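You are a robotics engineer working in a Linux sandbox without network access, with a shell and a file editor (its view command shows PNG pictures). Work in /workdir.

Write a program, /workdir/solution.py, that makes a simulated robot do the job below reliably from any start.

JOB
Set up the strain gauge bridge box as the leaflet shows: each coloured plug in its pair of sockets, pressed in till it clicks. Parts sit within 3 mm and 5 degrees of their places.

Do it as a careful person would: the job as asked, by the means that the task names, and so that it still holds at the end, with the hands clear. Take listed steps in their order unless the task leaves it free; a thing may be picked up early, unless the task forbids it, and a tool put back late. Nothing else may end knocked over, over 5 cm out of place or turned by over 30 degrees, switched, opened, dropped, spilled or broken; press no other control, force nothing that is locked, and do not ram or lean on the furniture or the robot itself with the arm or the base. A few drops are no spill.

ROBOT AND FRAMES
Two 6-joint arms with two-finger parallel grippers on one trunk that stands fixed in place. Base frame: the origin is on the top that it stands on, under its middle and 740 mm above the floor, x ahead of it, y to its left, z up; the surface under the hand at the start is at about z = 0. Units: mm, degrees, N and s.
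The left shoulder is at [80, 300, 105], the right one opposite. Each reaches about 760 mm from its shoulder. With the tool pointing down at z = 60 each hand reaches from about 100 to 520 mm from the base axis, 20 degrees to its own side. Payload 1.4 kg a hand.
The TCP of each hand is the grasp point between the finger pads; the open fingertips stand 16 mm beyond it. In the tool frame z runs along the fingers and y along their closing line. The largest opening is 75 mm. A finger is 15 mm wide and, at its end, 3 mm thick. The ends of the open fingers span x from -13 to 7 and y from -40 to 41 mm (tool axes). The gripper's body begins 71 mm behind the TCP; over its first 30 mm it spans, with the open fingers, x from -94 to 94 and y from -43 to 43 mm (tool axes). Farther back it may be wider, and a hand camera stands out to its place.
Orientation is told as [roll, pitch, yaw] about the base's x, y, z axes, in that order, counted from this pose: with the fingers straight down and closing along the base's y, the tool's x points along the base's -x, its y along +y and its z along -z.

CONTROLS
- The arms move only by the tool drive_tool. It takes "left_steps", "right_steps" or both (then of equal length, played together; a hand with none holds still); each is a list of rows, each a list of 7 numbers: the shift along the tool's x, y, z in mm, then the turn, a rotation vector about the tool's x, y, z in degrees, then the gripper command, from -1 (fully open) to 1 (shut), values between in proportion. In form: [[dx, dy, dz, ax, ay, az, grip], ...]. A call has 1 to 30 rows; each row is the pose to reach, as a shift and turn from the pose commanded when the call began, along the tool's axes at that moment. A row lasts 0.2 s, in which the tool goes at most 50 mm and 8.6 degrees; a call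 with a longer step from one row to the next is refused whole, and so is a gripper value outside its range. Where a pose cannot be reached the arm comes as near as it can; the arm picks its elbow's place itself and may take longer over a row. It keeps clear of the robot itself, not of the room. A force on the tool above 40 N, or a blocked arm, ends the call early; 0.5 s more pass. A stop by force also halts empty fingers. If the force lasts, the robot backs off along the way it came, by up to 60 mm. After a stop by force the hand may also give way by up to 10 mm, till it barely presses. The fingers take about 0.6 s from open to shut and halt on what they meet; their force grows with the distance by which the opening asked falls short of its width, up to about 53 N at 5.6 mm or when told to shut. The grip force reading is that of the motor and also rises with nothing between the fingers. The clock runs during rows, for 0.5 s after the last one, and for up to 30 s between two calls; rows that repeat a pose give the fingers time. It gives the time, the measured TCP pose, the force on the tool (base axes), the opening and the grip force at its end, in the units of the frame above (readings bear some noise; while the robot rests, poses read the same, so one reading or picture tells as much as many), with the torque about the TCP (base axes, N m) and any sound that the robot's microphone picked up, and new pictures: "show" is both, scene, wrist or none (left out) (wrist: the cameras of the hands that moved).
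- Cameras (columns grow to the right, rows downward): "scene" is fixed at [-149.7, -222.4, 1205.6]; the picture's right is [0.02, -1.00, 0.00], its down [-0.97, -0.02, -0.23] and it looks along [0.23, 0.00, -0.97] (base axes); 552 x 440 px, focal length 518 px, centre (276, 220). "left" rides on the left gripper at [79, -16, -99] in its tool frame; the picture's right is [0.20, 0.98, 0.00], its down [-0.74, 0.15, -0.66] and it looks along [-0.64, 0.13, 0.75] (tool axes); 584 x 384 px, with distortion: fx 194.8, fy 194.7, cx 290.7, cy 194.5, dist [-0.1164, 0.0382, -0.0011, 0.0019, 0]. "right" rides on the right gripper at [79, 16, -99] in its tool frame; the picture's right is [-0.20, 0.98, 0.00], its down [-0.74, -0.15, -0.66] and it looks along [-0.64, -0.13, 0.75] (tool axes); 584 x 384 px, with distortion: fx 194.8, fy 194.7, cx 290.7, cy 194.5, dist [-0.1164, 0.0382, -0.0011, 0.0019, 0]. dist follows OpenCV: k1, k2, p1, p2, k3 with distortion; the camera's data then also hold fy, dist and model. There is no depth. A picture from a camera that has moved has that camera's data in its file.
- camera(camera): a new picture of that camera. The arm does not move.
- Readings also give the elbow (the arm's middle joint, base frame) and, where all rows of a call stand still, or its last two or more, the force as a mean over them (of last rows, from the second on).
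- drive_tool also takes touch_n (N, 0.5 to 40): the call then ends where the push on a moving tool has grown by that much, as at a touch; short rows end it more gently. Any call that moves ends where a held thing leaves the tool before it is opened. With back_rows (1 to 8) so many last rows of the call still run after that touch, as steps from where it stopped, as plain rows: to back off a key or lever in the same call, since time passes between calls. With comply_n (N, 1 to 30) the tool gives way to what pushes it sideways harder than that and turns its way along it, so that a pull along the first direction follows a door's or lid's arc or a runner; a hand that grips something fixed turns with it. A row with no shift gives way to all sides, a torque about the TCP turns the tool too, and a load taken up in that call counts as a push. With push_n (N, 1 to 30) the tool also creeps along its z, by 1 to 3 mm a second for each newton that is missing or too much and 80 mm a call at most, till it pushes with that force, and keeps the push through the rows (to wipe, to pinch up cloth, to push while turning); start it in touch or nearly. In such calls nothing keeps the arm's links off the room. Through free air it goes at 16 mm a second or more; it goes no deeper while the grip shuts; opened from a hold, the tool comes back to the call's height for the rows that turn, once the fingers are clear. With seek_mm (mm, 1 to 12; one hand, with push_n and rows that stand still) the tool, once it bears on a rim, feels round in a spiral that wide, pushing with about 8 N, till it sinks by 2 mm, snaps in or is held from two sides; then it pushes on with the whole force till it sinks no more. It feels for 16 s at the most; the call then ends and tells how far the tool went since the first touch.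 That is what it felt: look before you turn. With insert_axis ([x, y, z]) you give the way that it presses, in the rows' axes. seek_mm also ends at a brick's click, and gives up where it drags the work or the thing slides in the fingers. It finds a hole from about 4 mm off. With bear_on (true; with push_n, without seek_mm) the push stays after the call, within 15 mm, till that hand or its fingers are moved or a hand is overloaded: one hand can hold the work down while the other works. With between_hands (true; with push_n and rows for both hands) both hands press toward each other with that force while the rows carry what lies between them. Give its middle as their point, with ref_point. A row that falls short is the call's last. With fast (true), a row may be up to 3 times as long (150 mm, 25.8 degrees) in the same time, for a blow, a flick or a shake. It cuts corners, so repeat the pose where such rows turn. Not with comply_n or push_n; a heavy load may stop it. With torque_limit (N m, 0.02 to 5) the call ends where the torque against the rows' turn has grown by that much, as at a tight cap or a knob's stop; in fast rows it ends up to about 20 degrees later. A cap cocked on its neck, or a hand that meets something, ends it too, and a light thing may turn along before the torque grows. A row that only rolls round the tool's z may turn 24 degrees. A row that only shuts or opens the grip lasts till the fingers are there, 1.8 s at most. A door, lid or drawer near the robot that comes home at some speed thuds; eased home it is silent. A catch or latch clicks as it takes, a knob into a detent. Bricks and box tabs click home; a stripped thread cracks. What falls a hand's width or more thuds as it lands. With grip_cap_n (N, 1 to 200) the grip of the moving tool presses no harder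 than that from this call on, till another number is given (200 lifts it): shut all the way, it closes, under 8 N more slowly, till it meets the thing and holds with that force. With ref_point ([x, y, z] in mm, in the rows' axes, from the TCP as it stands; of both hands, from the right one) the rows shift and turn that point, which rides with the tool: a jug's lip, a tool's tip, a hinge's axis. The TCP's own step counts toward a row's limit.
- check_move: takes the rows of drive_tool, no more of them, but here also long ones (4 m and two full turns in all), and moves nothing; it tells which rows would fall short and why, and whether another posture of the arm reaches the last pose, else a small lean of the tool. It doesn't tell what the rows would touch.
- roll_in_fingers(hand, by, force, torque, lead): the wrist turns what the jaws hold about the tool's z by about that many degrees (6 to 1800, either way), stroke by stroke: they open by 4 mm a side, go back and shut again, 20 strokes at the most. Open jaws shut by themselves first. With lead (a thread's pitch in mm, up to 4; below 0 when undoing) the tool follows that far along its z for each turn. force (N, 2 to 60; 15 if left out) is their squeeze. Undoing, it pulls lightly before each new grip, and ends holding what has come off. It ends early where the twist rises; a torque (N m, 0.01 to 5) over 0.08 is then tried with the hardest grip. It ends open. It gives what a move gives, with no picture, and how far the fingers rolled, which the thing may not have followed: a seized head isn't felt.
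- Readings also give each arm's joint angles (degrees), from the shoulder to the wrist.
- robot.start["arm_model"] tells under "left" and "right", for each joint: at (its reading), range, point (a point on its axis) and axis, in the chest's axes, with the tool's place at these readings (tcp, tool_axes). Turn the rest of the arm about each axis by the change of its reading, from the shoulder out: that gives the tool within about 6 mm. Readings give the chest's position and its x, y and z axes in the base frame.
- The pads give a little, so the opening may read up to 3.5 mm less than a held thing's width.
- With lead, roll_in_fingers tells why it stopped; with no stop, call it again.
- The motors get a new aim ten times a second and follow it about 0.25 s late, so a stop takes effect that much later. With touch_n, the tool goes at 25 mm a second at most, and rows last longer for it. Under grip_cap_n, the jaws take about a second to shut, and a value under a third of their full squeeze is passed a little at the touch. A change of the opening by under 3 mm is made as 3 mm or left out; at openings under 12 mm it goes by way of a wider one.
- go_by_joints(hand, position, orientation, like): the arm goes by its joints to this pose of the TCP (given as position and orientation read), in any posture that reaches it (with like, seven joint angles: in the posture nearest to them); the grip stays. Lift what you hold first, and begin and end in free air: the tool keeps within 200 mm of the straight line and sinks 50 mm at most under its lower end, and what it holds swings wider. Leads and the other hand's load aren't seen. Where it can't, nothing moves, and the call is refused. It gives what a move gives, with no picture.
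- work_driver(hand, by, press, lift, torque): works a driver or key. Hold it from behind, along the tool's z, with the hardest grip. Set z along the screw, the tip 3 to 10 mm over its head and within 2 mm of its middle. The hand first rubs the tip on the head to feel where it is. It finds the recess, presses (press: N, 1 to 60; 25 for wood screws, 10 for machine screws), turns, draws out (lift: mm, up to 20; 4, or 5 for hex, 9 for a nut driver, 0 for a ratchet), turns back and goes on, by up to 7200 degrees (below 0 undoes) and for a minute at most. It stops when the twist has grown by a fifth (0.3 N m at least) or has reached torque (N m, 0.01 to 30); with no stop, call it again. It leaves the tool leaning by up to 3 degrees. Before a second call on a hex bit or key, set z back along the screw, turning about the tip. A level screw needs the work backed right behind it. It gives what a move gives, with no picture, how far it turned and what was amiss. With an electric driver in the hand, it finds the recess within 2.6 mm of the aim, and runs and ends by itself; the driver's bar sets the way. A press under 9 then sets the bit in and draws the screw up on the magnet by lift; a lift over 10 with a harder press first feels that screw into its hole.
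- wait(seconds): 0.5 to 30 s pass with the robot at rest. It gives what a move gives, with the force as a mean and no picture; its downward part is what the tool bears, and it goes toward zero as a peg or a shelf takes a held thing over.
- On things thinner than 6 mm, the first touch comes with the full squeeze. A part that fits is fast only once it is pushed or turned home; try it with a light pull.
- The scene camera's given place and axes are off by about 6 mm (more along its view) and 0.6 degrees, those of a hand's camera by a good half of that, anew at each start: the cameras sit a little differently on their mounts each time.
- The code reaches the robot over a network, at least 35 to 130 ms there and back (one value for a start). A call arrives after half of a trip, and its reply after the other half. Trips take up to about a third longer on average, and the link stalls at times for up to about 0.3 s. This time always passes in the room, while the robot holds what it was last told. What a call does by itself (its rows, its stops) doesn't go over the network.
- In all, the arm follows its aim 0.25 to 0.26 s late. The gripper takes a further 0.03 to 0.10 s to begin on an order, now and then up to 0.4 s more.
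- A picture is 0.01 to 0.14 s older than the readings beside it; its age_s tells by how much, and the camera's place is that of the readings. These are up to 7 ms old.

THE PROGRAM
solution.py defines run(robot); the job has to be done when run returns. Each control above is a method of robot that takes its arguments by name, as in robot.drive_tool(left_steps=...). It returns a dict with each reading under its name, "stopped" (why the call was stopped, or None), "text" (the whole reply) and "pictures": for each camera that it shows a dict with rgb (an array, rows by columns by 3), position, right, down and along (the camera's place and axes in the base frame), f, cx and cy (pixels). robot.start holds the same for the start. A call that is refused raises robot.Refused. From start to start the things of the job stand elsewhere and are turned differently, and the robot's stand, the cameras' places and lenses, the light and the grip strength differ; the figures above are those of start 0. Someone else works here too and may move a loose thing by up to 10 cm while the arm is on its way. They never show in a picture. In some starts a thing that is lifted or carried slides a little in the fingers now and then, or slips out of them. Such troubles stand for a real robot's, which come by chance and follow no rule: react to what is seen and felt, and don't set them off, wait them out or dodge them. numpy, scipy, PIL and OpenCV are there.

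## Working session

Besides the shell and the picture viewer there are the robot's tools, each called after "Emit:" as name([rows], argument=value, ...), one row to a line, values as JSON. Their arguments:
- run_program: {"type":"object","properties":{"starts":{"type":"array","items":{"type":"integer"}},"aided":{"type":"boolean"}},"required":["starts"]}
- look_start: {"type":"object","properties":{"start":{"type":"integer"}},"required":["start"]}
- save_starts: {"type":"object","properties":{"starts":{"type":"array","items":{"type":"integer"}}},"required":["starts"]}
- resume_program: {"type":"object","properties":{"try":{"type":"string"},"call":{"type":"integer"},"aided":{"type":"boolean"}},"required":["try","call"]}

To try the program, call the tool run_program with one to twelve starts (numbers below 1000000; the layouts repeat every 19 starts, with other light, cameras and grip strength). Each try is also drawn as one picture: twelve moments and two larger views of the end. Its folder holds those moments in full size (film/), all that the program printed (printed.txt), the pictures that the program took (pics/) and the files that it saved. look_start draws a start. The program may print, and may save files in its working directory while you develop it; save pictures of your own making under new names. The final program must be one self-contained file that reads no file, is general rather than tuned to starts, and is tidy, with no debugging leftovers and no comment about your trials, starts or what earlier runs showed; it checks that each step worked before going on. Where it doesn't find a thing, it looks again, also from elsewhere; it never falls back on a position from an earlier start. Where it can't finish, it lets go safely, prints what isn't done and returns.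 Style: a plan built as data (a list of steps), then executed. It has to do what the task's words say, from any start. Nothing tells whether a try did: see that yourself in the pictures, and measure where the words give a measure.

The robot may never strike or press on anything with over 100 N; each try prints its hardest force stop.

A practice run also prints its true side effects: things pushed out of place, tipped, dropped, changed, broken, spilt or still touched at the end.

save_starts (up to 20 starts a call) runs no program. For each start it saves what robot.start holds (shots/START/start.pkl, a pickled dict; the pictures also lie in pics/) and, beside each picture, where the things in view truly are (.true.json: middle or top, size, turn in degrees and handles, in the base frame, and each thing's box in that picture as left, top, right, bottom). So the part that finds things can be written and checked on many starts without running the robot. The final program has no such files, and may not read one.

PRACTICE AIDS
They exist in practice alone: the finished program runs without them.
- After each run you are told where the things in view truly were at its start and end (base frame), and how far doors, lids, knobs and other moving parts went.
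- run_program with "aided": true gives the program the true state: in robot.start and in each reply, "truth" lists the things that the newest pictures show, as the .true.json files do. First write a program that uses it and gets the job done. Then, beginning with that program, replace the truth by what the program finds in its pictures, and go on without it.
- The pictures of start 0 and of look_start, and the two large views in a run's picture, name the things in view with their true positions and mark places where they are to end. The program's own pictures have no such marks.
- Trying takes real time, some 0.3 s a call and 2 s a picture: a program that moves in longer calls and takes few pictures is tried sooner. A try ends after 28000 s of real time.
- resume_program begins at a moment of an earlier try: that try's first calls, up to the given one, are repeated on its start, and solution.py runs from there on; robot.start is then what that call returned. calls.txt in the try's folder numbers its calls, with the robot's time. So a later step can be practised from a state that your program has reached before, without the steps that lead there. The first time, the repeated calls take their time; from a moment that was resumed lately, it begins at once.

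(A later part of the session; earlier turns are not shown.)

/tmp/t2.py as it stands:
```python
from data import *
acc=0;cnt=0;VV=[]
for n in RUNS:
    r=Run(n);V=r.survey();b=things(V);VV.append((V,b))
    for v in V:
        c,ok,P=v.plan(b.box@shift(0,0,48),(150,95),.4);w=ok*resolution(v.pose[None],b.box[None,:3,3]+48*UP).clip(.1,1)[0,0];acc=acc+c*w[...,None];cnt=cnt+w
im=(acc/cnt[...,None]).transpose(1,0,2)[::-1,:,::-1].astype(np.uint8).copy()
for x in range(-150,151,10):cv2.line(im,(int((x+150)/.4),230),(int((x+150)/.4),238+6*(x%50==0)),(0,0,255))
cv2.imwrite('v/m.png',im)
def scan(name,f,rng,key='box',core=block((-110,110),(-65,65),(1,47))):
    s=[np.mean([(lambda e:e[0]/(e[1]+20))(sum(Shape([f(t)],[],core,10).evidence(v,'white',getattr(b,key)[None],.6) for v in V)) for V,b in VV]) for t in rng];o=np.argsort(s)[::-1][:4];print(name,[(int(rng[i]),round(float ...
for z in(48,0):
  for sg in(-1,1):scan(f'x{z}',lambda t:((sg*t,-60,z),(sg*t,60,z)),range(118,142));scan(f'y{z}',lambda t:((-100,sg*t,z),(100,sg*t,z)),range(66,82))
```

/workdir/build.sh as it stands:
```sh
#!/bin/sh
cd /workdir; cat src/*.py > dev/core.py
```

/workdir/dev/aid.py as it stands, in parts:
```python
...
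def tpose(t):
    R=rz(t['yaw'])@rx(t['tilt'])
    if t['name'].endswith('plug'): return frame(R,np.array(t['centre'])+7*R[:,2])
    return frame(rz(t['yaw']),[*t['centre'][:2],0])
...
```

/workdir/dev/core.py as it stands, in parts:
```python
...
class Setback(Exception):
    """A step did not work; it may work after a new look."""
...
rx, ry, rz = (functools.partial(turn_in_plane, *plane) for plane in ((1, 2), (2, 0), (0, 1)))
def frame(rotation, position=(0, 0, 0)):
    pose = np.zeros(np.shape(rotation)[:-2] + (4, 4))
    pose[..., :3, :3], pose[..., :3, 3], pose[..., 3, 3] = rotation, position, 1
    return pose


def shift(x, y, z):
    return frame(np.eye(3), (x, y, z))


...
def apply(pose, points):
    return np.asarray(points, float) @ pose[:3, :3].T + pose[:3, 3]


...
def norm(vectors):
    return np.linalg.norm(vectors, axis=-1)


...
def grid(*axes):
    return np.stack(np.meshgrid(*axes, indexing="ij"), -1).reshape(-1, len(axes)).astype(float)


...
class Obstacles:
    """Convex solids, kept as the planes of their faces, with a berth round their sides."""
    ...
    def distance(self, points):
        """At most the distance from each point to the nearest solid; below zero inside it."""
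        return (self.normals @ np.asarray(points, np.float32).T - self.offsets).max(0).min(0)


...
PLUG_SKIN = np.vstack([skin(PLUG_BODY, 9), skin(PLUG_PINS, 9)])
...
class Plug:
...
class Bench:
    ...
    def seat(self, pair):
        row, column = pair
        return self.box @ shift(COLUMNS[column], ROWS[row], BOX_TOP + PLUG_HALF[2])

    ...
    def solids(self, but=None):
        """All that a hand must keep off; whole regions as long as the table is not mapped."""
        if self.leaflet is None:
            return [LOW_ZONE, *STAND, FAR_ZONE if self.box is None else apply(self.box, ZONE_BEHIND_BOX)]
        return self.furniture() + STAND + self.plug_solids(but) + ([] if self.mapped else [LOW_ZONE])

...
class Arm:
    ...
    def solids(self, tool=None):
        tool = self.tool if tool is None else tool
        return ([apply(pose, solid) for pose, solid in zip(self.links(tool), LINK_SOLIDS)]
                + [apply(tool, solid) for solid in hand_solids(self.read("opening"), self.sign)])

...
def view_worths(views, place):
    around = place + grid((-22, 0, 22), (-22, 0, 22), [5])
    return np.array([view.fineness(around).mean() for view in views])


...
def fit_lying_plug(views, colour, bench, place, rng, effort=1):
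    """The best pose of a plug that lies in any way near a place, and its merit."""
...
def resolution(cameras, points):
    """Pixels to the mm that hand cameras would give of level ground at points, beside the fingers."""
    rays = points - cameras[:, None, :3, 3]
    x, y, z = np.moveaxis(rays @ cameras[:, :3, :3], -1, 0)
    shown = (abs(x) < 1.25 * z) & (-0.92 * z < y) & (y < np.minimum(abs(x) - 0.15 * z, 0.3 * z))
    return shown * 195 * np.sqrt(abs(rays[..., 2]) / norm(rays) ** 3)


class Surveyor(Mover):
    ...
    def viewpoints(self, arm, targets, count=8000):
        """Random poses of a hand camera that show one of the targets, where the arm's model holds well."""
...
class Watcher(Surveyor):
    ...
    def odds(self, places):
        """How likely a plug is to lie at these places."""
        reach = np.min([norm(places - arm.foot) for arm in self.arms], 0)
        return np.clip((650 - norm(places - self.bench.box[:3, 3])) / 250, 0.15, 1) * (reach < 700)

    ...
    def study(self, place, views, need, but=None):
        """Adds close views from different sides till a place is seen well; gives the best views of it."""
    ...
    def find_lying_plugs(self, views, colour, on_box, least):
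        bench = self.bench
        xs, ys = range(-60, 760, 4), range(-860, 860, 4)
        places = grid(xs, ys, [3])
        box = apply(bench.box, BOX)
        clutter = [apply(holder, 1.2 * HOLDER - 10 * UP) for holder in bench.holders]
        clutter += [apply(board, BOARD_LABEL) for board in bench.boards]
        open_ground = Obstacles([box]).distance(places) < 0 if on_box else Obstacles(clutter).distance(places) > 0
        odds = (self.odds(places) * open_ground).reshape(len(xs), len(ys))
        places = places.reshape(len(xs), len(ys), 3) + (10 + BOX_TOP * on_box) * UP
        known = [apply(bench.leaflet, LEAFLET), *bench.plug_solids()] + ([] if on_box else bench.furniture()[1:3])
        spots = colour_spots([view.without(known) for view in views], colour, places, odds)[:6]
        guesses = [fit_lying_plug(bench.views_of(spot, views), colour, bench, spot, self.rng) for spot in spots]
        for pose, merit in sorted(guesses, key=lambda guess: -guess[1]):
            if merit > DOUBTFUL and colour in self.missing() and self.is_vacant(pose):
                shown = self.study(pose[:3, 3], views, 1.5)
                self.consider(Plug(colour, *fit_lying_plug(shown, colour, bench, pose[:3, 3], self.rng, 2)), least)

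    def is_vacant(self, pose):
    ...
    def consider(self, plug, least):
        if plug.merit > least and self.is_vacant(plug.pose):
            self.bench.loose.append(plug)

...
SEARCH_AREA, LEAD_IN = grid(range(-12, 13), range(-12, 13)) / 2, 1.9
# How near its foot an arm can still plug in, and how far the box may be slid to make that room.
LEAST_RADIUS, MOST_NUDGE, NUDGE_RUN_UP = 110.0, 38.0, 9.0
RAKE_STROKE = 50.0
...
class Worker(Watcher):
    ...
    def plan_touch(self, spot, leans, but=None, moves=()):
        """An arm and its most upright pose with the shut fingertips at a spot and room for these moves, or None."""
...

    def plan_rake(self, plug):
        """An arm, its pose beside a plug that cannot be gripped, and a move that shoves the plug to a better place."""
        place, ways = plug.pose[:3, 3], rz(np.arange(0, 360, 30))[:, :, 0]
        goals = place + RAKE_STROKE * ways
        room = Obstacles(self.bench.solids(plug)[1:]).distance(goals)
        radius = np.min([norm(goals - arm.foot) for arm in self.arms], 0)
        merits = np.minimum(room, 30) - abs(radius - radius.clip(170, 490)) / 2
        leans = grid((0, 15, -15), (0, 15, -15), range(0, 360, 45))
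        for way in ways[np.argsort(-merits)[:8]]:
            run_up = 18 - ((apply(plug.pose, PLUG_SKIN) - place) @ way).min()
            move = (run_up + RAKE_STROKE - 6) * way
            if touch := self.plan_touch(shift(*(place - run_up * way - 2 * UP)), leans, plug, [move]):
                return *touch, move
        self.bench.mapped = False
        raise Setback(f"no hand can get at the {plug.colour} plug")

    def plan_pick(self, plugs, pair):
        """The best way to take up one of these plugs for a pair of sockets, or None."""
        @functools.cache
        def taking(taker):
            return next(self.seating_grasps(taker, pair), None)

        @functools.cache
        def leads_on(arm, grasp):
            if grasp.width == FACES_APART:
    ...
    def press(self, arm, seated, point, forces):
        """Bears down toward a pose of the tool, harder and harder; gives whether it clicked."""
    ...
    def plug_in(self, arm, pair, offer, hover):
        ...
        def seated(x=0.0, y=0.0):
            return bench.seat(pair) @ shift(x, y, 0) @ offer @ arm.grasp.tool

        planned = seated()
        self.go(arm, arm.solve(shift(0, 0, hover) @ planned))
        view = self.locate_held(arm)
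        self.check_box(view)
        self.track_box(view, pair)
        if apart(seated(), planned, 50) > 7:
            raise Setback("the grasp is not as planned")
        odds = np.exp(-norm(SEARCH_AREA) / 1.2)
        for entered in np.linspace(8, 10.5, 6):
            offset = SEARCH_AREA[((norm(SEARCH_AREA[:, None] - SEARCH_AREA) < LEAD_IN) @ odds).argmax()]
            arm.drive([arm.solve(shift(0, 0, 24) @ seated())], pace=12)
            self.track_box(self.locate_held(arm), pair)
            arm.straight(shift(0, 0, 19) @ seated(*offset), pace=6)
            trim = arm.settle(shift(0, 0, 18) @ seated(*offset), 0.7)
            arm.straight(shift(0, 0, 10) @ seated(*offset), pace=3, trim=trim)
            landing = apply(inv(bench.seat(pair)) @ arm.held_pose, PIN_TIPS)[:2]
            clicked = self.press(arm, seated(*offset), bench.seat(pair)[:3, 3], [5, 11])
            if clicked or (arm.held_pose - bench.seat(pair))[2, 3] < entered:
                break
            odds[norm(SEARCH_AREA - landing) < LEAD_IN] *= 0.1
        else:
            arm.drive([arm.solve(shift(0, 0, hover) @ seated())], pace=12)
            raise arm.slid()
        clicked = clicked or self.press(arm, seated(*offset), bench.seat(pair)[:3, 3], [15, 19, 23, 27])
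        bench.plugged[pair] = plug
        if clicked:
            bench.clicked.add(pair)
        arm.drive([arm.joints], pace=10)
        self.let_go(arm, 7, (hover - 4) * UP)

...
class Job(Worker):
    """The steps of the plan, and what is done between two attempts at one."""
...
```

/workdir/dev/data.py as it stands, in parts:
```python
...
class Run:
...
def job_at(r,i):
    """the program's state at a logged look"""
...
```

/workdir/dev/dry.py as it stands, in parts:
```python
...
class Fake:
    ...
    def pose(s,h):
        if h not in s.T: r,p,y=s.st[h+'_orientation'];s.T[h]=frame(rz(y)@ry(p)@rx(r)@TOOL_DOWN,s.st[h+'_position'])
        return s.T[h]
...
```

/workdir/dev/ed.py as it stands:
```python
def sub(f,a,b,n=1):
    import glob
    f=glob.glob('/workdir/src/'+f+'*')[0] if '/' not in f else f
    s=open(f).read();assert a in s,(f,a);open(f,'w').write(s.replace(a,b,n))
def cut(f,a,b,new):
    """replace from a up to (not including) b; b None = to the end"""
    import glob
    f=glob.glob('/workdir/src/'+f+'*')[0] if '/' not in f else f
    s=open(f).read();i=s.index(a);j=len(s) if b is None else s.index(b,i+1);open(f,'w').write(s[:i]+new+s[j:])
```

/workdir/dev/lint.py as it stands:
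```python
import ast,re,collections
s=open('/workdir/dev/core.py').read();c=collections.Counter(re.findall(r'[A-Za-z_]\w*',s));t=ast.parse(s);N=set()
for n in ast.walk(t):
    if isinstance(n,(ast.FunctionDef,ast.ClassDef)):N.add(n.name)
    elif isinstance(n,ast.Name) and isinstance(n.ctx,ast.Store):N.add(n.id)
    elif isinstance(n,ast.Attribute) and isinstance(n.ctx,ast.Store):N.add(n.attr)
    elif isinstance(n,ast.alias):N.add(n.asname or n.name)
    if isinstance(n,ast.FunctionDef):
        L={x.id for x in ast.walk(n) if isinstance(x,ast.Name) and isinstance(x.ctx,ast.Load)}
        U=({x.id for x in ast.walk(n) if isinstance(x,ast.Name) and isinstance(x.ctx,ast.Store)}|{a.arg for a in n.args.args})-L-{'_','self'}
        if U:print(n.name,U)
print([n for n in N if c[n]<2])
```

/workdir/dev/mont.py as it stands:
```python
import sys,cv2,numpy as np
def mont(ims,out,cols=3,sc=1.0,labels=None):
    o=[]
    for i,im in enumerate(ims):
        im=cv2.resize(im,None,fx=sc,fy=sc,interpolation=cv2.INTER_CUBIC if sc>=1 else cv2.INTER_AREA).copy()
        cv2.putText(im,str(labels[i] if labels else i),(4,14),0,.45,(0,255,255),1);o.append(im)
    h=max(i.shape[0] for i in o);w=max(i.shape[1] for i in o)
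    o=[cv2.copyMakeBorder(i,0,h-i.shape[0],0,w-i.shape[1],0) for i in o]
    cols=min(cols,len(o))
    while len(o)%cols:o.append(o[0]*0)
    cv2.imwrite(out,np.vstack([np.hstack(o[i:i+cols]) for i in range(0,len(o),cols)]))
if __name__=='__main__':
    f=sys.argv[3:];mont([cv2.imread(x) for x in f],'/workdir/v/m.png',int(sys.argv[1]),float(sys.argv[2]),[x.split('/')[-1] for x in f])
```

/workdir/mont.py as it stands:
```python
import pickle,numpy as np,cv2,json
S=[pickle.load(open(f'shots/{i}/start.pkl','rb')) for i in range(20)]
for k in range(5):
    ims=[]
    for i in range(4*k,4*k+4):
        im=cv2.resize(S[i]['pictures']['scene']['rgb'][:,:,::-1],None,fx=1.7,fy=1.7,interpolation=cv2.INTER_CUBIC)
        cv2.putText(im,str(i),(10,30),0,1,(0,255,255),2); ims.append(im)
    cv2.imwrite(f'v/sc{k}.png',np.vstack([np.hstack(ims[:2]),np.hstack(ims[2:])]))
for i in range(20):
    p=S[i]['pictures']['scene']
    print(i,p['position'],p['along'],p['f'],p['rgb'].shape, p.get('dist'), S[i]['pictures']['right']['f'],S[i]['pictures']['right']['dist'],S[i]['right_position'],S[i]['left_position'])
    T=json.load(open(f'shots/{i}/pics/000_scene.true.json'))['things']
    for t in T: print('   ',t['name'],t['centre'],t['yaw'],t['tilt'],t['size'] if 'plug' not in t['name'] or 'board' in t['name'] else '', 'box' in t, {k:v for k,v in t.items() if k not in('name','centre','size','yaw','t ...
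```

```bash
cd /workdir && cat src/c_arm.py src/g_plugs.py
```

```text
# ---------------------------------------------------------------- the arms

UPPER_ARM, FOREARM, WRIST = 264.0, (245.0, 60.0), 74.0
WRIST_TO_TCP = np.array([44.04, 0.0, 166.3])
TOOL_DOWN = np.diag([-1.0, 1.0, -1.0])
FULL_OPENING = 75.0
GIVE_PER_NM = np.array([0.72, 0.72, 0.72, 5.7, 5.7, 5.7])
LINK_MASS = np.array([1.4, 1.0, 0.45, 0.4, 0.7])
GEAR_PLAY = np.array([0.14, 0.01, 0.01, 0.02, 0.05, 0.05])
SAG_PER_NM = np.array([0.0, 0.04, 0.1, 0.25, 0.5, 0.0])
LINK_SOLIDS = [block((-38, 38), (-42, 42), (-38, UPPER_ARM + 38)),
               block((-38, 280), (-40, 40), (22, 98)),
               block((-35, 88), (-36, 36), (-WRIST - 34, 20))]
LINK_SKINS = [skin(solid, 35) for solid in LINK_SOLIDS]

# Sections through a finger: z, the x of its back and front, its inner and outer face.
FINGER = [(16, -8, 7, 0, 3), (-5, -20, 8, 0, 8), (-33, -42, 11, 1, 21), (-56, -76, 14, 2, 25)]


def gripper_solids(opening):
    """The convex parts of fingers and palm, in the tool frame."""
    solids = [block((-100, 8), (-46, 46), (-56, -90)), block((-75, -13), (-31, 31), (-90, -135))]
    for side in (-1, 1):
        rings = [grid((back, front), (side * (opening / 2 + inner), side * (opening / 2 + outer)), [z])
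                 for z, back, front, inner, outer in FINGER]
        solids += [np.vstack(pair) for pair in zip(rings, rings[1:])]
        solids.append(block((-100, 14), (side * (opening / 2 + 2), side * (opening / 2 + 25)), (-54, -66)))
    return solids


def hand_solids(opening, sign):
    """The gripper with its motor, the camera's bracket and the camera."""
    return gripper_solids(opening) + [block((-76, -12), (-32, 32), (-135, -215)),
                                      block((-13, 80), (-22, 22), (-100, -135)),
                                      block((70, 105), (-34 * sign, -2 * sign), (-89, -126))]


@functools.cache
def hand_skin(opening, sign):
    return np.vstack([skin(solid, min(5 - solid[:, 2].mean() / 4, 24)) for solid in hand_solids(opening, sign)])


class Arm:
    """One arm: its kinematics, their errors as calibrated, and its motion."""

    def __init__(self, robot, side):
        self.robot, self.side = robot, side
        self.sign = 1.0 if side == "left" else -1.0
        self.foot = np.array([60.0, 300.0 * self.sign, 0.0])
        self.limits = np.delete(robot.start["arm_model"][side]["range"], 2, axis=0)
        self.reply = robot.start
        self.joints = self.command = self.first_joints = self.inverse(self.read_pose())
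        self.travel_sense = np.zeros(6)
        self.opening = FULL_OPENING
        self.plug = self.grasp = self.measured_grasp = None
        self.in_doubt = False
        self.sounds = []
        self.table_colour = 180 * TABLE_TINT
        self.given_mount = inv(self.read_pose()) @ camera_pose(robot.start["pictures"][side])
        self.set_errors(np.zeros(18))

    def set_errors(self, errors):
        """Joint offsets, the error of the camera's mount, and that of the arm as a whole."""
        self.errors = errors
        self.low, self.high = self.limits.T + [np.maximum(errors[:6], 0), np.minimum(errors[:6], 0)]
        self.mount = self.given_mount @ twist(errors[6:12])
        read, bent = (self.chain(self.first_joints + d)[0][:3, 3] for d in (0, self.deviation(self.first_joints)))
        self.stand = shift(*read) @ twist(errors[12:]) @ shift(*-bent)

    def chain(self, q):
        """The tool's pose, and a point and the axis of each joint, of a faultless arm."""
        s = self.sign
        turn = rz(-s * q[0])
        across = turn[:, 1]
        base = self.foot + 105 * UP
        shoulder = base + 20 * turn[:, 0]
        elbow = shoulder + turn @ ry(q[1])[:, 2] * UPPER_ARM
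        knuckle = elbow + turn @ ry(q[1] + q[2] - 90) @ [FOREARM[0], 0, FOREARM[1]]
        turn = turn @ ry(q[1] + q[2] + q[3] - 180)
        wrist = knuckle - WRIST * turn[:, 2]
        hand = turn @ rx(s * (q[4] - 90))
        tool = hand @ rz(s * q[5]) @ TOOL_DOWN
        return (frame(tool, wrist + tool @ WRIST_TO_TCP),
                np.array([base, shoulder, elbow, knuckle, wrist, wrist]),
                np.array([-s * UP, across, across, across, s * turn[:, 0], s * hand[:, 2]]))

    def inverse(self, pose):
        """The joints that bring a faultless arm to a pose or poses; stretched out if too far."""
        wrist = pose[..., :3, 3] - pose[..., :3, :3] @ WRIST_TO_TCP - self.foot - 105 * UP
        azimuth = heading(wrist)
        hand = rz(-azimuth) @ pose[..., :3, :3] @ TOOL_DOWN
        pitch = np.arctan2(hand[..., 0, 2], hand[..., 2, 2])
        yaw = np.arcsin(np.clip(-hand[..., 1, 2], -1, 1))
        roll = np.arctan2(hand[..., 1, 0], hand[..., 1, 1])
        out = norm(wrist[..., :2]) - 20 + WRIST * np.sin(pitch)
        height = wrist[..., 2] + WRIST * np.cos(pitch)
        forearm = np.hypot(*FOREARM)
        cosine = (out ** 2 + height ** 2 - UPPER_ARM ** 2 - forearm ** 2) / (2 * UPPER_ARM * forearm)
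        bend = np.arccos(np.clip(cosine, -1, 1))
        shoulder = np.arctan2(out, height) - np.arctan2(forearm * np.sin(bend), UPPER_ARM + forearm * np.cos(bend))
        elbow = bend + np.arctan2(FOREARM[1], FOREARM[0])
        knuckle = (pitch - shoulder - elbow) % (2 * np.pi) - np.pi
        angles = np.degrees([shoulder, elbow, knuckle, np.pi / 2 + self.sign * yaw, self.sign * roll])
        return np.stack([-self.sign * azimuth, *angles], -1)

    def deviation(self, q):
        """How far the links stand from their motors: offsets, and sag under their weight."""
        tool, points, axes = self.chain(q)
        middles = np.array([points[1:3].mean(0), points[2:4].mean(0), points[3], points[4],
                            apply(tool, [-34, 0, -100])])
        carried = np.triu(np.ones((6, 5)), -1) * LINK_MASS * 9.81e-3
        lever = carried @ middles - carried.sum(1)[:, None] * points
        return self.errors[:6] + SAG_PER_NM * (lever[:, 0] * axes[:, 1] - lever[:, 1] * axes[:, 0])

    def tool_at(self, q, sense=0.0):
        return self.stand @ self.chain(q + self.deviation(q) - GEAR_PLAY * sense)[0]

    def leeway(self, pose):
        """How far the joints stay from their limits at a true pose or poses of the tool."""
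        links = self.inverse(inv(self.stand) @ pose)
        short_of_stretched = ((links[..., 2] - 14) / 10) ** 2 - 0.2
        return np.minimum(np.minimum(links - self.low, self.high - links).min(-1), short_of_stretched)

    def eased(self, pose):
        """The pose, with the fingers leaning outward where the wrist cannot bend down so far."""
        links = self.inverse(inv(self.stand) @ pose)
        bearing, lean = rz(-self.sign * links[0]), np.clip(links[3] + 3 - self.high[3], 0, 12)
        return frame(bearing @ ry(-1.4 * lean) @ bearing.T @ pose[:3, :3], pose[:3, 3])

    def motors(self, pose):
        """The motor angles for a true pose of the tool."""
        links = self.inverse(inv(self.stand) @ pose)
        return links - self.deviation(links - self.errors[:6])

    def solve(self, pose):
        pose = self.eased(pose)
        if self.leeway(pose) < 0:
            raise Setback(f"the {self.side} arm cannot reach there")
        return self.motors(pose)

    def links(self, tool):
        """The poses of the upper arm, the forearm and the wrist for a pose of the tool."""
        q = self.inverse(tool)
        return frame(rz(-self.sign * q[0]) @ ry(np.cumsum(q[1:4]) - [0, 90, 180]), self.chain(q)[1][1:4])

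    def solids(self, tool=None):
        tool = self.tool if tool is None else tool
        return ([apply(pose, solid) for pose, solid in zip(self.links(tool), LINK_SOLIDS)]
                + [apply(tool, solid) for solid in hand_solids(self.read("opening"), self.sign)])

    @property
    def tool(self):
        return self.tool_at(self.joints, self.travel_sense)

    @property
    def held_pose(self):
        return self.tool @ inv(self.grasp.tool)

    @property
    def heard_click(self):
        return any("snap" in sound or "click" in sound for sound in self.sounds)

    def slid(self):
        self.in_doubt = True
        return Setback("the plug may have slid in the fingers")

    def read(self, name):
        return self.reply[f"{self.side}_{name}"]

    def read_pose(self):
        roll, pitch, yaw = self.read("orientation")
        return frame(rz(yaw) @ ry(pitch) @ rx(roll) @ TOOL_DOWN, self.read("position"))

    def take_reply(self, reply):
        self.reply = reply
        self.sounds.append(reply.get("heard") or "")
        self.take_pose(self.read_pose())

    def take_pose(self, read_pose):
        joints = self.inverse(read_pose)
        self.travel_sense = np.clip(self.travel_sense + (joints - self.joints) / 0.2, -1, 1)
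        self.joints = joints

    def row(self, q, opening):
        step = untwist(inv(self.chain(self.command)[0]) @ self.chain(q)[0])
        return [*step.tolist(), float(1 - 2 * opening / FULL_OPENING)]

    def admits(self, pose, opening, margin):
        """Whether the robot, keeping clear of its body, lets the tool go by a margin beyond this pose."""
        inward = min((STAND_FEET - pose[:3, 3]) * [1, 1, 0], key=norm)
        beyond = shift(*(margin * inward / norm(inward) - UP)) @ pose
        row = self.row(self.motors(self.eased(beyond)), min(opening + 4, FULL_OPENING))
        text = self.robot.check_move(**{f"{self.side}_steps": [row]})["text"]
        stopped_near = re.search(r"robot's body; short by [12]?\d\b", text)
        return "the other arm" in text or not ("no clear posture" in text or stopped_near)

    def rows_to(self, path, pace):
        """Cuts a path of joint angles into rows of at most `pace` mm."""
        rows, start = [], self.command
        for goal in path:
            count = 1
            while True:
                part = np.linspace(start, goal, count + 1)
                poses = [self.chain(q)[0] for q in part]
                steps = np.array([untwist(inv(a) @ b) for a, b in zip(poses, poses[1:])])
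                excess = max(norm(steps[:, :3]).max() / pace, norm(steps[:, 3:]).max() / min(8.0, pace))
                if excess <= 1:
                    break
                count = int(count * excess) + 1
            rows += list(part[1:])
            start = goal
        return rows

    def drive(self, path, pace=40.0, may_fall_short=False):
        """Follows a path of joint angles; raises Setback if a call ends short of it."""
        rows = self.rows_to(path, pace)
        for first in range(0, len(rows), 20):
            part = rows[first:first + 20]
            self.take_reply(self.robot.drive_tool(**{f"{self.side}_steps": [self.row(q, self.opening) for q in part]}))
            self.command = part[-1]
            short = [text for key, text in self.reply.items() if "out of reach" in key]
            reason = self.reply["stopped"] or short and short[0]
            if reason:
                self.rest_here()
                if may_fall_short:
                    return
                raise Setback(f"the {self.side} arm stopped: {reason}")

    def follow(self, way):
        """Goes from posture to posture, slowing at each so as not to cut the corner."""
        self.drive([q for stop in way for q in (stop, stop)])

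    def rest_here(self):
        """Makes the present pose the commanded one."""
        self.command = self.joints
        try:
            self.take_reply(self.robot.go_by_joints(
                hand=self.side, position=self.read("position"), orientation=self.read("orientation"),
                like=self.read("joint angles")))
        except self.robot.Refused:
            pass

    def straight(self, goal, pace=12.0, trim=0.0):
        """Moves the tool along a line; `trim` is added to the motors' aim."""
        start = self.tool_at(self.command - trim)
        move = untwist(inv(start) @ goal)
        count = int(norm(move[:3]) / pace) + 1
        path = [self.solve(start @ twist(move * (i + 1) / count)) for i in range(count)]
        self.drive([q + trim for q in path], pace * 1.2)

    def settle(self, goal, within, tries=5, most=1.2):
        """Trims each motor's aim by up to `most` against friction till the tool is at the goal; gives the trim."""
        aim = self.solve(goal)
        for _ in range(tries):
            if norm(self.tool[:3, 3] - goal[:3, 3]) < within:
                break
            lag = aim + GEAR_PLAY * self.travel_sense - self.joints
            self.drive([aim + np.clip(self.command + 0.9 * lag - aim, -most, most)], pace=12)
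        return self.command - aim

    def torques(self, force, point):
        """The joints' torques in N m that exert a force at a point."""
        _, points, axes = self.chain(self.joints + self.errors[:6])
        return (np.cross(apply(inv(self.stand), point) - points, force) * axes).sum(1) / 1000

    def grip(self, opening):
        self.opening = opening
        self.drive([self.command])

    def look(self):
        """The hand camera's view past the fingers, once the arm has come to rest."""
        for _ in range(4):
            before = self.tool
            picture = self.robot.camera(camera=self.side)["pictures"][self.side]
            self.take_pose(camera_pose(picture) @ inv(self.given_mount))
            if apart(self.tool, before) < 1.3:
                break
        gripper = [apply(self.tool, solid) for solid in gripper_solids(self.read("opening"))]
        return View(picture, self.tool @ self.mount, self.table_colour).without(gripper)


# ---------------------------------------------------------------- finding plugs

IN_HOLDER = shift(0, 0, HOLDER[7, 2] + PLUG_HALF[2])
STANDING_SPREAD = (1.5, 1.5, 0.7, 0.5, 0.5, 1.5)
LYING_SPREAD = (1.2, 1.2, 1.2, 2, 2, 2)


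def view_worths(views, place):
    around = place + grid((-22, 0, 22), (-22, 0, 22), [5])
    return np.array([view.fineness(around).mean() for view in views])


def best_views(views, place, count):
    """The views that show the ground round a place best."""
    worths = view_worths(views, place)
    return [views[i] for i in np.argsort(-worths)[:count] if worths[i] >= 0.4 * worths.max()]


def colour_spots(views, colour, places, odds):
    """Those of a 4 mm grid of places where the views agree on a colour with lettering, the clearest first."""
    votes, weights = 0, 0.15
    for view in views:
        weight = np.minimum(view.fineness(places), 1)[..., None] ** 2
        alike = likeness(view, view.project(places)[0], colour, PLUG_SHAPE.grain)
        votes += weight * (alike - [0.3, -0.2]).clip(0)
        weights += weight
    near, wide = (cv2.GaussianBlur(votes / weights * odds[..., None], (0, 0), blur).prod(2) ** 0.5 for blur in (2.2, 8))
    vote = near - 0.6 * wide
    peaks = (vote > 0.03) & (vote == cv2.dilate(vote, np.ones((9, 9))))
    return list(places[peaks][np.argsort(-vote[peaks])])


def seen_merit(views, colour):
    return functools.partial(PLUG_SHAPE.merit, views, colour)


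def resting_merit(views, colour, bench, place):
    """A plug's agreement with the views, less a charge for hovering, sinking in or not lying flat."""
    near = Obstacles([solid for solid in bench.furniture() if Obstacles([solid]).distance([place])[0] < 60] + [TABLE])
    level = BOX_TOP * (place[2] > BOX_TOP)

    def merit(poses, blur):
        points = PLUG_SKIN @ poses[:, :3, :3].transpose(0, 2, 1) + poses[:, None, :3, 3]
        sunk = np.maximum(-near.distance(points.reshape(-1, 3)).reshape(len(poses), -1).min(1), 0)
        height = np.minimum(poses[:, 2, 3] - 8, points[..., 2].min(1) + 6) - level
        charge = 0.012 * height + 0.035 * sunk + 0.1 * (1 - abs(poses[:, 2, 1]))
        return PLUG_SHAPE.merit(views, colour, poses, blur) - charge
    return merit


def fit_lying_plug(views, colour, bench, place, rng, effort=1):
    """The best pose of a plug that lies in any way near a place, and its merit."""
    merit = resting_merit(views, colour, bench, place)
    ways = rng.choice([rx(90)] * 6 + [rx(70), rx(110), ry(90), rx(180), rx(0)], 880 * effort)
    starts = frame(rz(rng.uniform(0, 360, len(ways))) @ ways, rng.normal(place, (7, 7, 4), (len(ways), 3)))
    upright = starts[:, 2, 2] > 0.9
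    starts[upright, 2, 3] = BOX_TOP * (place[2] > BOX_TOP) - PIN_TIPS[2]
    pose, worth = climb(merit, starts, [3, 3, 3, 6, 6, 6], rng, keep=2 * effort, rounds=6)
    for _ in range(2 * effort - 2):
        pose, worth = climb(merit, pose @ frame(ry(np.arange(0, 360, 90))), [2, 2, 2, 6, 4, 6], rng, keep=4, rounds=8)
    return pose, worth


def refit_plug(agreement, pose, spread, rng):
    """The pose of a plug that may be off by about `spread`, or now and then by far more, and its merit."""
    def merit(poses, blur):
        off = inv(pose) @ poses
        moves = np.c_[off[:, :3, 3], Rotation.from_matrix(off[:, :3, :3]).as_rotvec(degrees=True)] / spread
        return agreement(poses, blur) - 0.12 * np.log1p((moves ** 2).sum(1) / 6)

    starts = pose @ twists(rng.normal(size=(500, 6)) * spread * np.linspace(0, 3, 500)[:, None])
    return climb(merit, starts, 0.7 * np.array(spread), rng, keep=3)


def seek_on_table(shape, colour, views, around, half, rng, known=()):
    """The best pose of a thing that stands on the table within a range of shifts and turns, and its merit."""
    starts = np.array([*known, *(around @ slide(rng.uniform(-1, 1, (2500, 3)) * half))])
    return climb(functools.partial(shape.merit, views, colour), starts, [10, 10, 0, 0, 0, 4], rng, keep=5, rounds=12)
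```

```bash
cd /workdir && cat > /tmp/e.py <<'EOF'
from ed import *
cut('k_','    def plan_rake(self, plug):','    def plan_pick(','''    def plan_rake(self, plug):
        """An arm, its pose beside a plug that cannot be gripped, and a move that shoves the plug to a better place."""
        def awkwardness(places):
            radius = np.min([norm(places - arm.foot) for arm in self.arms], 0)
            return abs(radius - radius.clip(170, 490))

        place, turns = plug.pose[:3, 3], rz(np.arange(0, 360, 15))
        goals = place + RAKE_STROKE * turns[:, :, 0]
        merits = Obstacles(self.bench.solids(plug)[1:]).distance(goals).clip(None, 30) - awkwardness(goals) / 2
        useful = awkwardness(goals) < max(60, awkwardness(place) - 8)
        for leans in ((0, 15, -15), (30, -30, 45, -45, 55, -55)):
            for turn in turns[useful][np.argsort(-merits[useful])[:16]]:
                run_up = 18 - ((apply(plug.pose, PLUG_SKIN) - place) @ turn[:, 0]).min()
                spot = frame(turn, [*place[:2], max(7, place[2] - 2)]) @ shift(-run_up, 0, 0)
                move = (run_up + RAKE_STROKE - 6) * turn[:, 0]
                if touch := self.plan_touch(spot, grid(leans, (0, 15, -15), range(0, 360, 45)), plug, [move]):
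                    return *touch, move
        self.bench.mapped = False
        raise Setback(f"no hand can get at the {plug.colour} plug")

''')
EOF
PYTHONPATH=dev python3 /tmp/e.py
cat > /tmp/t.py <<'EOF'
from data import *
import time
r=Run('032_start115')
print([i for i in r.cams if 540<i<600])
j=job_at(r,563)
for p in j.bench.loose: print(p.colour,p.pose[:3,3].round(),round(p.merit,2))
for i in r.cams[::-1]:
    t=[t for t in r.L[i][2].get('truth',[]) if 'red' in t['name'] and t['centre'][0]>600]
    if t: break
print(t[0])
P=tpose(t[0])
j.bench.loose=[p for p in j.bench.loose if p.colour!='red'];pl=Plug('red',P);j.bench.loose.append(pl);j.bench.mapped=True
for rad in (650,665,680,700):
  for yaw in (0,60,120):
    d=P[:2,3]-j.arms[0].foot[:2];d=d/norm(d)*rad
    pl.pose=frame(rz(yaw)@P[:3,:3],[*(j.arms[0].foot[:2]+d),P[2,3]])
    t0=time.time();pk=j.plan_pick([pl],(3,'shunt'));t1=time.time()
    try:
        a,tool,m=j.plan_rake(pl);s=(a.side,tool[:3,2].round(2),m.round(),round(float(norm(d+50*m[:2]/norm(m)))))
    except Setback as e: s=None;j.bench.mapped=True
    print(rad,yaw,bool(pk),s,round(t1-t0,1),round(time.time()-t1,1))
EOF
./py /tmp/t.py 2>&1 | tail -30
```

```text
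[541, 544, 546, 548, 550, 553, 555, 557, 560, 563, 568, 570, 572, 574, 577, 579, 581, 583, 586, 588]
red [ 696. -422.    8.] 0.94
{'name': 'red shunt plug', 'centre': [699.0, -417.0, 8.0], 'size': [34.0, 16.0, 46.0], 'yaw': -37.0, 'tilt': 90, 'foot_top_z': [0.0, 16.0]}
650 0 False ('right', array([ 0.61, -0.35, -0.71]), array([-47., -81.,   0.]), 635) 0.5 0.1
650 60 False ('right', array([ 0.61, -0.35, -0.71]), array([-45., -77.,   0.]), 635) 0.6 0.1
650 120 False ('right', array([ 0.61, -0.35, -0.71]), array([-42., -73.,   0.]), 635) 1.2 0.1
665 0 False ('right', array([ 0.61, -0.35, -0.71]), array([-47., -81.,   0.]), 650) 0.2 0.1
665 60 False ('right', array([ 0.61, -0.35, -0.71]), array([-45., -77.,   0.]), 650) 0.4 0.1
665 120 False ('right', array([ 0.61, -0.35, -0.71]), array([-42., -73.,   0.]), 650) 1.2 0.1
680 0 False ('right', array([ 0.61, -0.35, -0.71]), array([-47., -81.,   0.]), 665) 0.1 0.1
680 60 False ('right', array([ 0.68,  0.18, -0.71]), array([-21.,  77.,   0.]), 660) 0.2 0.1
680 120 False ('right', array([ 0.61, -0.35, -0.71]), array([-42., -73.,   0.]), 665) 1.1 0.1
700 0 False ('right', array([ 0.71, -0.41, -0.57]), array([-47., -81.,   0.]), 685) 0.0 0.1
700 60 False ('right', array([ 0.71, -0.41, -0.57]), array([-45., -77.,   0.]), 685) 0.1 0.1
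700 120 False ('right', array([ 0.71, -0.41, -0.57]), array([-42., -73.,   0.]), 685) 0.9 0.1
```

```bash
cd /workdir && cat dev/miss.py | head -30; grep -h "press \[5, 11\]" runs/02[3-9]_start*/trace.txt runs/032_start*/trace.txt | sed 's/.*\(False\|True\) \[//; s/\]//' | awk '{print int($3)}' | sort -n | uniq -c
```

```text
from data import *
r=Run(sys.argv[1]);side=sys.argv[2];a0,a1=map(int,sys.argv[3:5]);pair=(int(sys.argv[5]),sys.argv[6])
j=job_at(r,a0);a=[x for x in j.arms if x.side==side][0];seat=j.bench.seat(pair)
for i in range(a0,a1+1):
    n,k,x=r.L[i]
    if n=='drive_tool':
        a.take_reply(x);p=apply(inv(seat)@a.held_pose,PIN_TIPS)-PIN_TIPS
        if p[2]<30:print(i,p.round(1),untwist(inv(seat)@a.held_pose)[3:].round(1),(seat[:3,:3].T@a.read('contact_force')).round(),a.read('opening'))
    elif n=='camera':
        t=[t for t in x.get('truth',[]) if WIRING[pair] in t['name'] and norm(np.subtract(t['centre'],seat[:3,3])[:2])<20];b=[t for t in x['truth'] if 'box' in t['name']]
        if t and b:
            ts=tpose(b[0])@inv(j.bench.box)@seat;print('   cam',i,apply(inv(ts),t[0]['centre']).round(1),t[0]['tilt'],t[0]['yaw'],b[0]['centre'],b[0]['yaw'])
      3 1
     13 2
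     36 3
    138 4
    163 5
     51 6
      9 7
      5 8
      3 9
      8 10
      6 11
     19 12
     16 13
      2 14
```

```bash
cd /workdir && grep -n -E "press|plug_in|PRINT|inspect" runs/032_start120/trace.txt | cut -c1-130 | head -70
```

```text
24:[99 220s] PRINT plug black into bridge 1: the black plug is not where it was
56:[167 356s] plug_in left (1, 'bridge') [  0.  -0. 180.] 52 [ 2.6  0.  16.4]
62:[179 370s]   press [5, 11] False [-0.9  0.5  4.4]
64:[180 372s]   press [15, 19, 23, 27] True [-1.   0.3 -1. ]
71:[196 391s] plug_in right (1, 'dummy') [  0.  -0. 180.] 52 [ 0.5  0.  15.4]
77:[206 405s]   press [5, 11] False [-0.1 -0.4 10.5]
80:[217 414s]   press [5, 11] False [ 0.2 -1.  10.9]
83:[225 421s]   press [5, 11] False [-0.1 -2.   4.2]
85:[227 423s]   press [15, 19, 23, 27] True [-0.2 -2.1 -1.4]
98:[262 469s] plug_in right (1, 'shunt') [0. 0. 0.] 52 [-0.7  0.  18.2]
104:[270 479s]   press [5, 11] False [2.2 0.2 4.6]
106:[272 481s]   press [15, 19, 23, 27] True [ 3.   0.  -1.6]
132:[326 555s] plug_in right (1, 'gain') [0. 0. 0.] 52 [-0.9  0.  17.4]
138:[338 568s]   press [5, 11] False [ 1.2 -0.2  5.6]
140:[341 570s]   press [15, 19, 23, 27] True [ 2.  -0.3 -2. ]
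147:[354 588s] plug_in left (2, 'bridge') [0. 0. 0.] 52 [-1.9 -0.  15.7]
153:[362 597s]   press [5, 11] False [-0.7 -0.5  4.9]
155:[364 600s]   press [15, 19, 23, 27] True [-1.  -0.6 -1.4]
170:[395 638s] plug_in right (2, 'dummy') [  0.  -0. 180.] 52 [ 0.9 -0.  17.4]
176:[409 654s]   press [5, 11] False [-0.7 -0.2 10.8]
179:[415 659s]   press [5, 11] False [ 0.4 -1.1 12.5]
182:[422 665s]   press [5, 11] False [-0.6 -0.4 11.4]
185:[430 672s]   press [5, 11] False [-1.8 -1.3 11. ]
188:[441 681s]   press [5, 11] False [-0.6 -0.3 12.8]
191:[452 690s]   press [5, 11] False [-1.1  0.9 12.6]
192:[453 692s] PRINT plug green into dummy 2: the plug may have slid in the fingers
193:[455 694s] inspect_held
195:[460 708s] plug_in right (2, 'dummy') [  0.  -0. 180.] 52 [ 1.3  0.  17.9]
201:[469 718s]   press [5, 11] False [-0.4 -0.4  5. ]
203:[472 721s]   press [15, 19, 23, 27] True [-0.9 -1.3 -1.5]
210:[485 738s] plug_in right (2, 'shunt') [0. 0. 0.] 52 [ 0.1  0.  16.2]
216:[498 752s]   press [5, 11] False [ 1.6 -1.   5.2]
218:[501 755s]   press [15, 19, 23, 27] True [ 2.5 -1.4 -3.5]
225:[516 773s] plug_in right (2, 'gain') [0. 0. 0.] 52 [ 2.2 -0.  16.5]
231:[525 784s]   press [5, 11] False [ 1.  -0.5  6. ]
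233:[529 788s]   press [15, 19, 23, 27] True [ 2.3 -2.3 -4.1]
258:[576 856s] plug_in right (3, 'bridge') [  0.  -0. 180.] 52 [ 0.6  0.  16. ]
264:[589 870s]   press [5, 11] False [-2.3 -0.5 12.4]
267:[600 879s]   press [5, 11] False [-0.4  0.4  4.5]
269:[602 881s]   press [15, 19, 23, 27] True [-0.9 -0.1 -1.5]
292:[652 949s] plug_in right (3, 'shunt') [  0.  -0. 180.] 52 [-0.6 -0.  16.7]
298:[662 960s]   press [5, 11] False [-0.5 -0.4  5.4]
300:[665 963s]   press [15, 19, 23, 27] True [-1.  -1.  -0.7]
332:[734 1058s] plug_in right (3, 'gain') [0. 0. 0.] 52 [ 0.9 -0.  17.1]
338:[743 1069s]   press [5, 11] False [ 0.1 -0.6  6. ]
340:[746 1072s]   press [15, 19, 23, 27] True [ 0.2 -1.1 -0.4]
363:[761 1105s] PRINT The bridge box is set up.
```

```bash
cd /workdir && grep -B3 "press \[15, 19, 23, 27\] False" runs/02[3-9]_start*/trace.txt runs/032_start*/trace.txt | grep press | sed 's/runs.//; s/.trace.txt//' | cut -c1-110 | head -40; grep -h "press \[15, 19, 23, 27\] True" runs/02[3-9]_start*/trace.txt runs/032_start*/trace.txt | wc -l;  grep "press \[5, 11\]" runs/02[5-9]_start*/trace.txt runs/032_start*/trace.txt | sed 's/runs.//; s/.trace.txt//; s/press.*False//' | tr -d '[]' | awk '$NF>7 && $NF<12' | cut -c1-80
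```

```text
023_start36-[476 607s]   press [5, 11] False [-0.9 -1.9  7.7]
023_start36:[480 612s]   press [15, 19, 23, 27] False [-2.5 -2.9  0.7]
023_start36-[1146 1367s]   press [5, 11] False [ 1.2 -2.5  6.4]
023_start36:[1154 1374s]   press [15, 19, 23, 27] False [ 1.  -2.4  7. ]
023_start6-[119 264s]   press [5, 11] False [-0.2 -1.2  4.9]
023_start6:[123 269s]   press [15, 19, 23, 27] False [-0.7 -3.2 -0.8]
024_start42-[123 260s]   press [5, 11] False [ 0.7 -1.9  7.6]
024_start42:[127 265s]   press [15, 19, 23, 27] False [ 0.3 -3.1  1. ]
024_start46-[124 270s]   press [5, 11] False [ 0.8 -1.1  7.4]
024_start46:[128 275s]   press [15, 19, 23, 27] False [ 0.3 -2.9  0.8]
024_start46-[559 887s]   press [5, 11] False [ 1.4 -1.1  4.1]
024_start46:[563 892s]   press [15, 19, 23, 27] False [ 0.5 -2.6 -1.8]
024_start47-[403 592s]   press [5, 11] False [ 0.3 -1.   5.6]
024_start47:[407 596s]   press [15, 19, 23, 27] False [-0.5 -2.2  0.8]
024_start47-[469 686s]   press [5, 11] False [-0.4 -1.   5.8]
024_start47:[473 691s]   press [15, 19, 23, 27] False [-1.6 -2.7 -0.2]
024_start48-[366 597s]   press [5, 11] False [ 0.3 -1.5  8.3]
024_start48:[370 602s]   press [15, 19, 23, 27] False [ 0.  -2.4  2.1]
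024_start48-[589 892s]   press [5, 11] False [ 0.4 -1.1  8.4]
024_start48:[593 897s]   press [15, 19, 23, 27] False [ 0.2 -3.   1.4]
024_start55-[417 548s]   press [5, 11] False [-1.2 -0.7  8.9]
024_start55:[421 553s]   press [15, 19, 23, 27] False [-2.6 -1.6  2.9]
025_start50-[543 746s]   press [5, 11] False [ 1.1 -0.1  9.3]
025_start50:[547 750s]   press [15, 19, 23, 27] False [ 0.6 -2.4  4.4]
026_start57-[340 667s]   press [5, 11] False [ 0.7 -1.3  6.4]
026_start57:[340 667s]   press [15, 19, 23, 27] False [ 0.7 -1.3  6.4]
026_start61-[330 618s]   press [5, 11] False [ 1.5 -1.   4.2]
026_start61:[330 618s]   press [15, 19, 23, 27] False [ 1.5 -1.   4.2]
026_start69-[273 545s]   press [5, 11] False [ 0.5 -0.2  1.2]
026_start69:[273 545s]   press [15, 19, 23, 27] False [ 0.5 -0.2  1.2]
403
025_start49:678 1009s    0.1 0.4 7.3
025_start50:543 746s     1.1 -0.1  9.3
026_start57:997 1978s     0.7 -1.1  7.1
026_start57:1323 2508s    -1.4  0.5  7.2
026_start69:566 958s     0.3 -1.2 10.2
026_start70:485 790s    -1.6 -1.1  8.1
029_start100:553 862s     0.6  0.6 11.6
029_start104:183 339s    -1.2 -0.2 10.9
029_start104:500 717s     0.3 -1.3 11. 
032_start120:206 405s    -0.1 -0.4 10.5
032_start120:217 414s     0.2 -1.  10.9
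032_start120:409 654s    -0.7 -0.2 10.8
032_start120:422 665s    -0.6 -0.4 11.4
032_start120:430 672s    -1.8 -1.3 11. 
```

```bash
cd /workdir && cat > /tmp/e.py <<'EOF'
from ed import *
sub('k_','''            return bench.seat(pair) @ shift(x, y, 0) @ offer @ arm.grasp.tool

''','''            return bench.seat(pair) @ shift(x, y, 0) @ offer @ arm.grasp.tool

        def height():
            return (arm.held_pose - bench.seat(pair))[2, 3]

''')
sub('k_','for entered in np.linspace(8, 10.5, 6):','for entered in np.linspace(3, 6.5, 6):')
sub('k_','''            if clicked or (arm.held_pose - bench.seat(pair))[2, 3] < entered:
''','''            if not clicked and height() < PINS_STARTED:
                clicked = self.press(arm, seated(*offset), bench.seat(pair)[:3, 3], [15, 19, 23, 27])
            if clicked or height() < entered:
''')
sub('k_','''        clicked = clicked or self.press(arm, seated(*offset), bench.seat(pair)[:3, 3], [15, 19, 23, 27])
''','')
sub('k_','''# How near its foot an arm''','''# Under this height over its seat, a lightly pressed plug has its pins in the sockets' mouths.
PINS_STARTED = 11.7
# How near its foot an arm''')
sub('j_','''                shown = self.study(pose[:3, 3], views, 1.5)
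                self.consider(Plug(colour, *fit_lying_plug(shown, colour, bench, pose[:3, 3], self.rng, 2)), least)
''','''                place = pose[:3, 3]
                shown = self.study(place, views, 1.5)
                if view_worths(shown, place).max() > 0.35:
                    self.consider(Plug(colour, *fit_lying_plug(shown, colour, bench, place, self.rng, 2)), least)
''')
sub('j_','xs, ys = range(-60, 760, 4)','xs, ys = range(-60, 800, 4)')
sub('j_','(reach < 700)','(reach < 740)')
EOF
PYTHONPATH=dev python3 /tmp/e.py
cat > /tmp/t.py <<'EOF'
from data import *
r=Run('032_start115')
j=job_at(r,563);a=j.arms[0]
for p in [(699,-417,8),(740,-430,8),(760,-300,8),(700,-560,8),(100,-180,8),(0,-150,8),(130,-300,8)]:
    p=np.array(p,float);c=j.viewpoints(a,[p],40000)
    print(p,len(c),resolution(c,p+grid((-35,35),(-35,35),[0])).min(1).max().round(2))
EOF
./py /tmp/t.py 2>&1 | tail
```

```text
[ 699. -417.    8.] 4973 0.6
[ 740. -430.    8.] 5306 0.49
[ 760. -300.    8.] 5285 0.46
[ 700. -560.    8.] 5175 0.57
[ 100. -180.    8.] 398 1.12
[   0. -150.    8.] 216 0.94
[ 130. -300.    8.] 302 1.13
```

```bash
cd /workdir && cat > dev/t4.py <<'EOF'
"""Traced program; a far plug is raked once instead of picked."""
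import t2,os
from aid import *
def run(robot):
    n=int(os.getcwd().split('start')[-1]);done=[n==115];pp=Job.plan_pick
    def plan_pick(s,plugs,pair):
        if not done[0] and len(plugs)==1 and min(norm(plugs[0].pose[:3,3]-a.foot) for a in s.arms)>570:
            done[0]=True;core.print('INJECT rake');return None
        return pp(s,plugs,pair)
    Job.plan_pick=plan_pick
    t2.run(robot)
EOF
./build.sh; python3 dev/lint.py; awk 'length>120' dev/core.py; printf "import sys;sys.path.insert(0,'/workdir/dev')\nfrom t4 import run\n" > solution.py
```

```text
['run']
```

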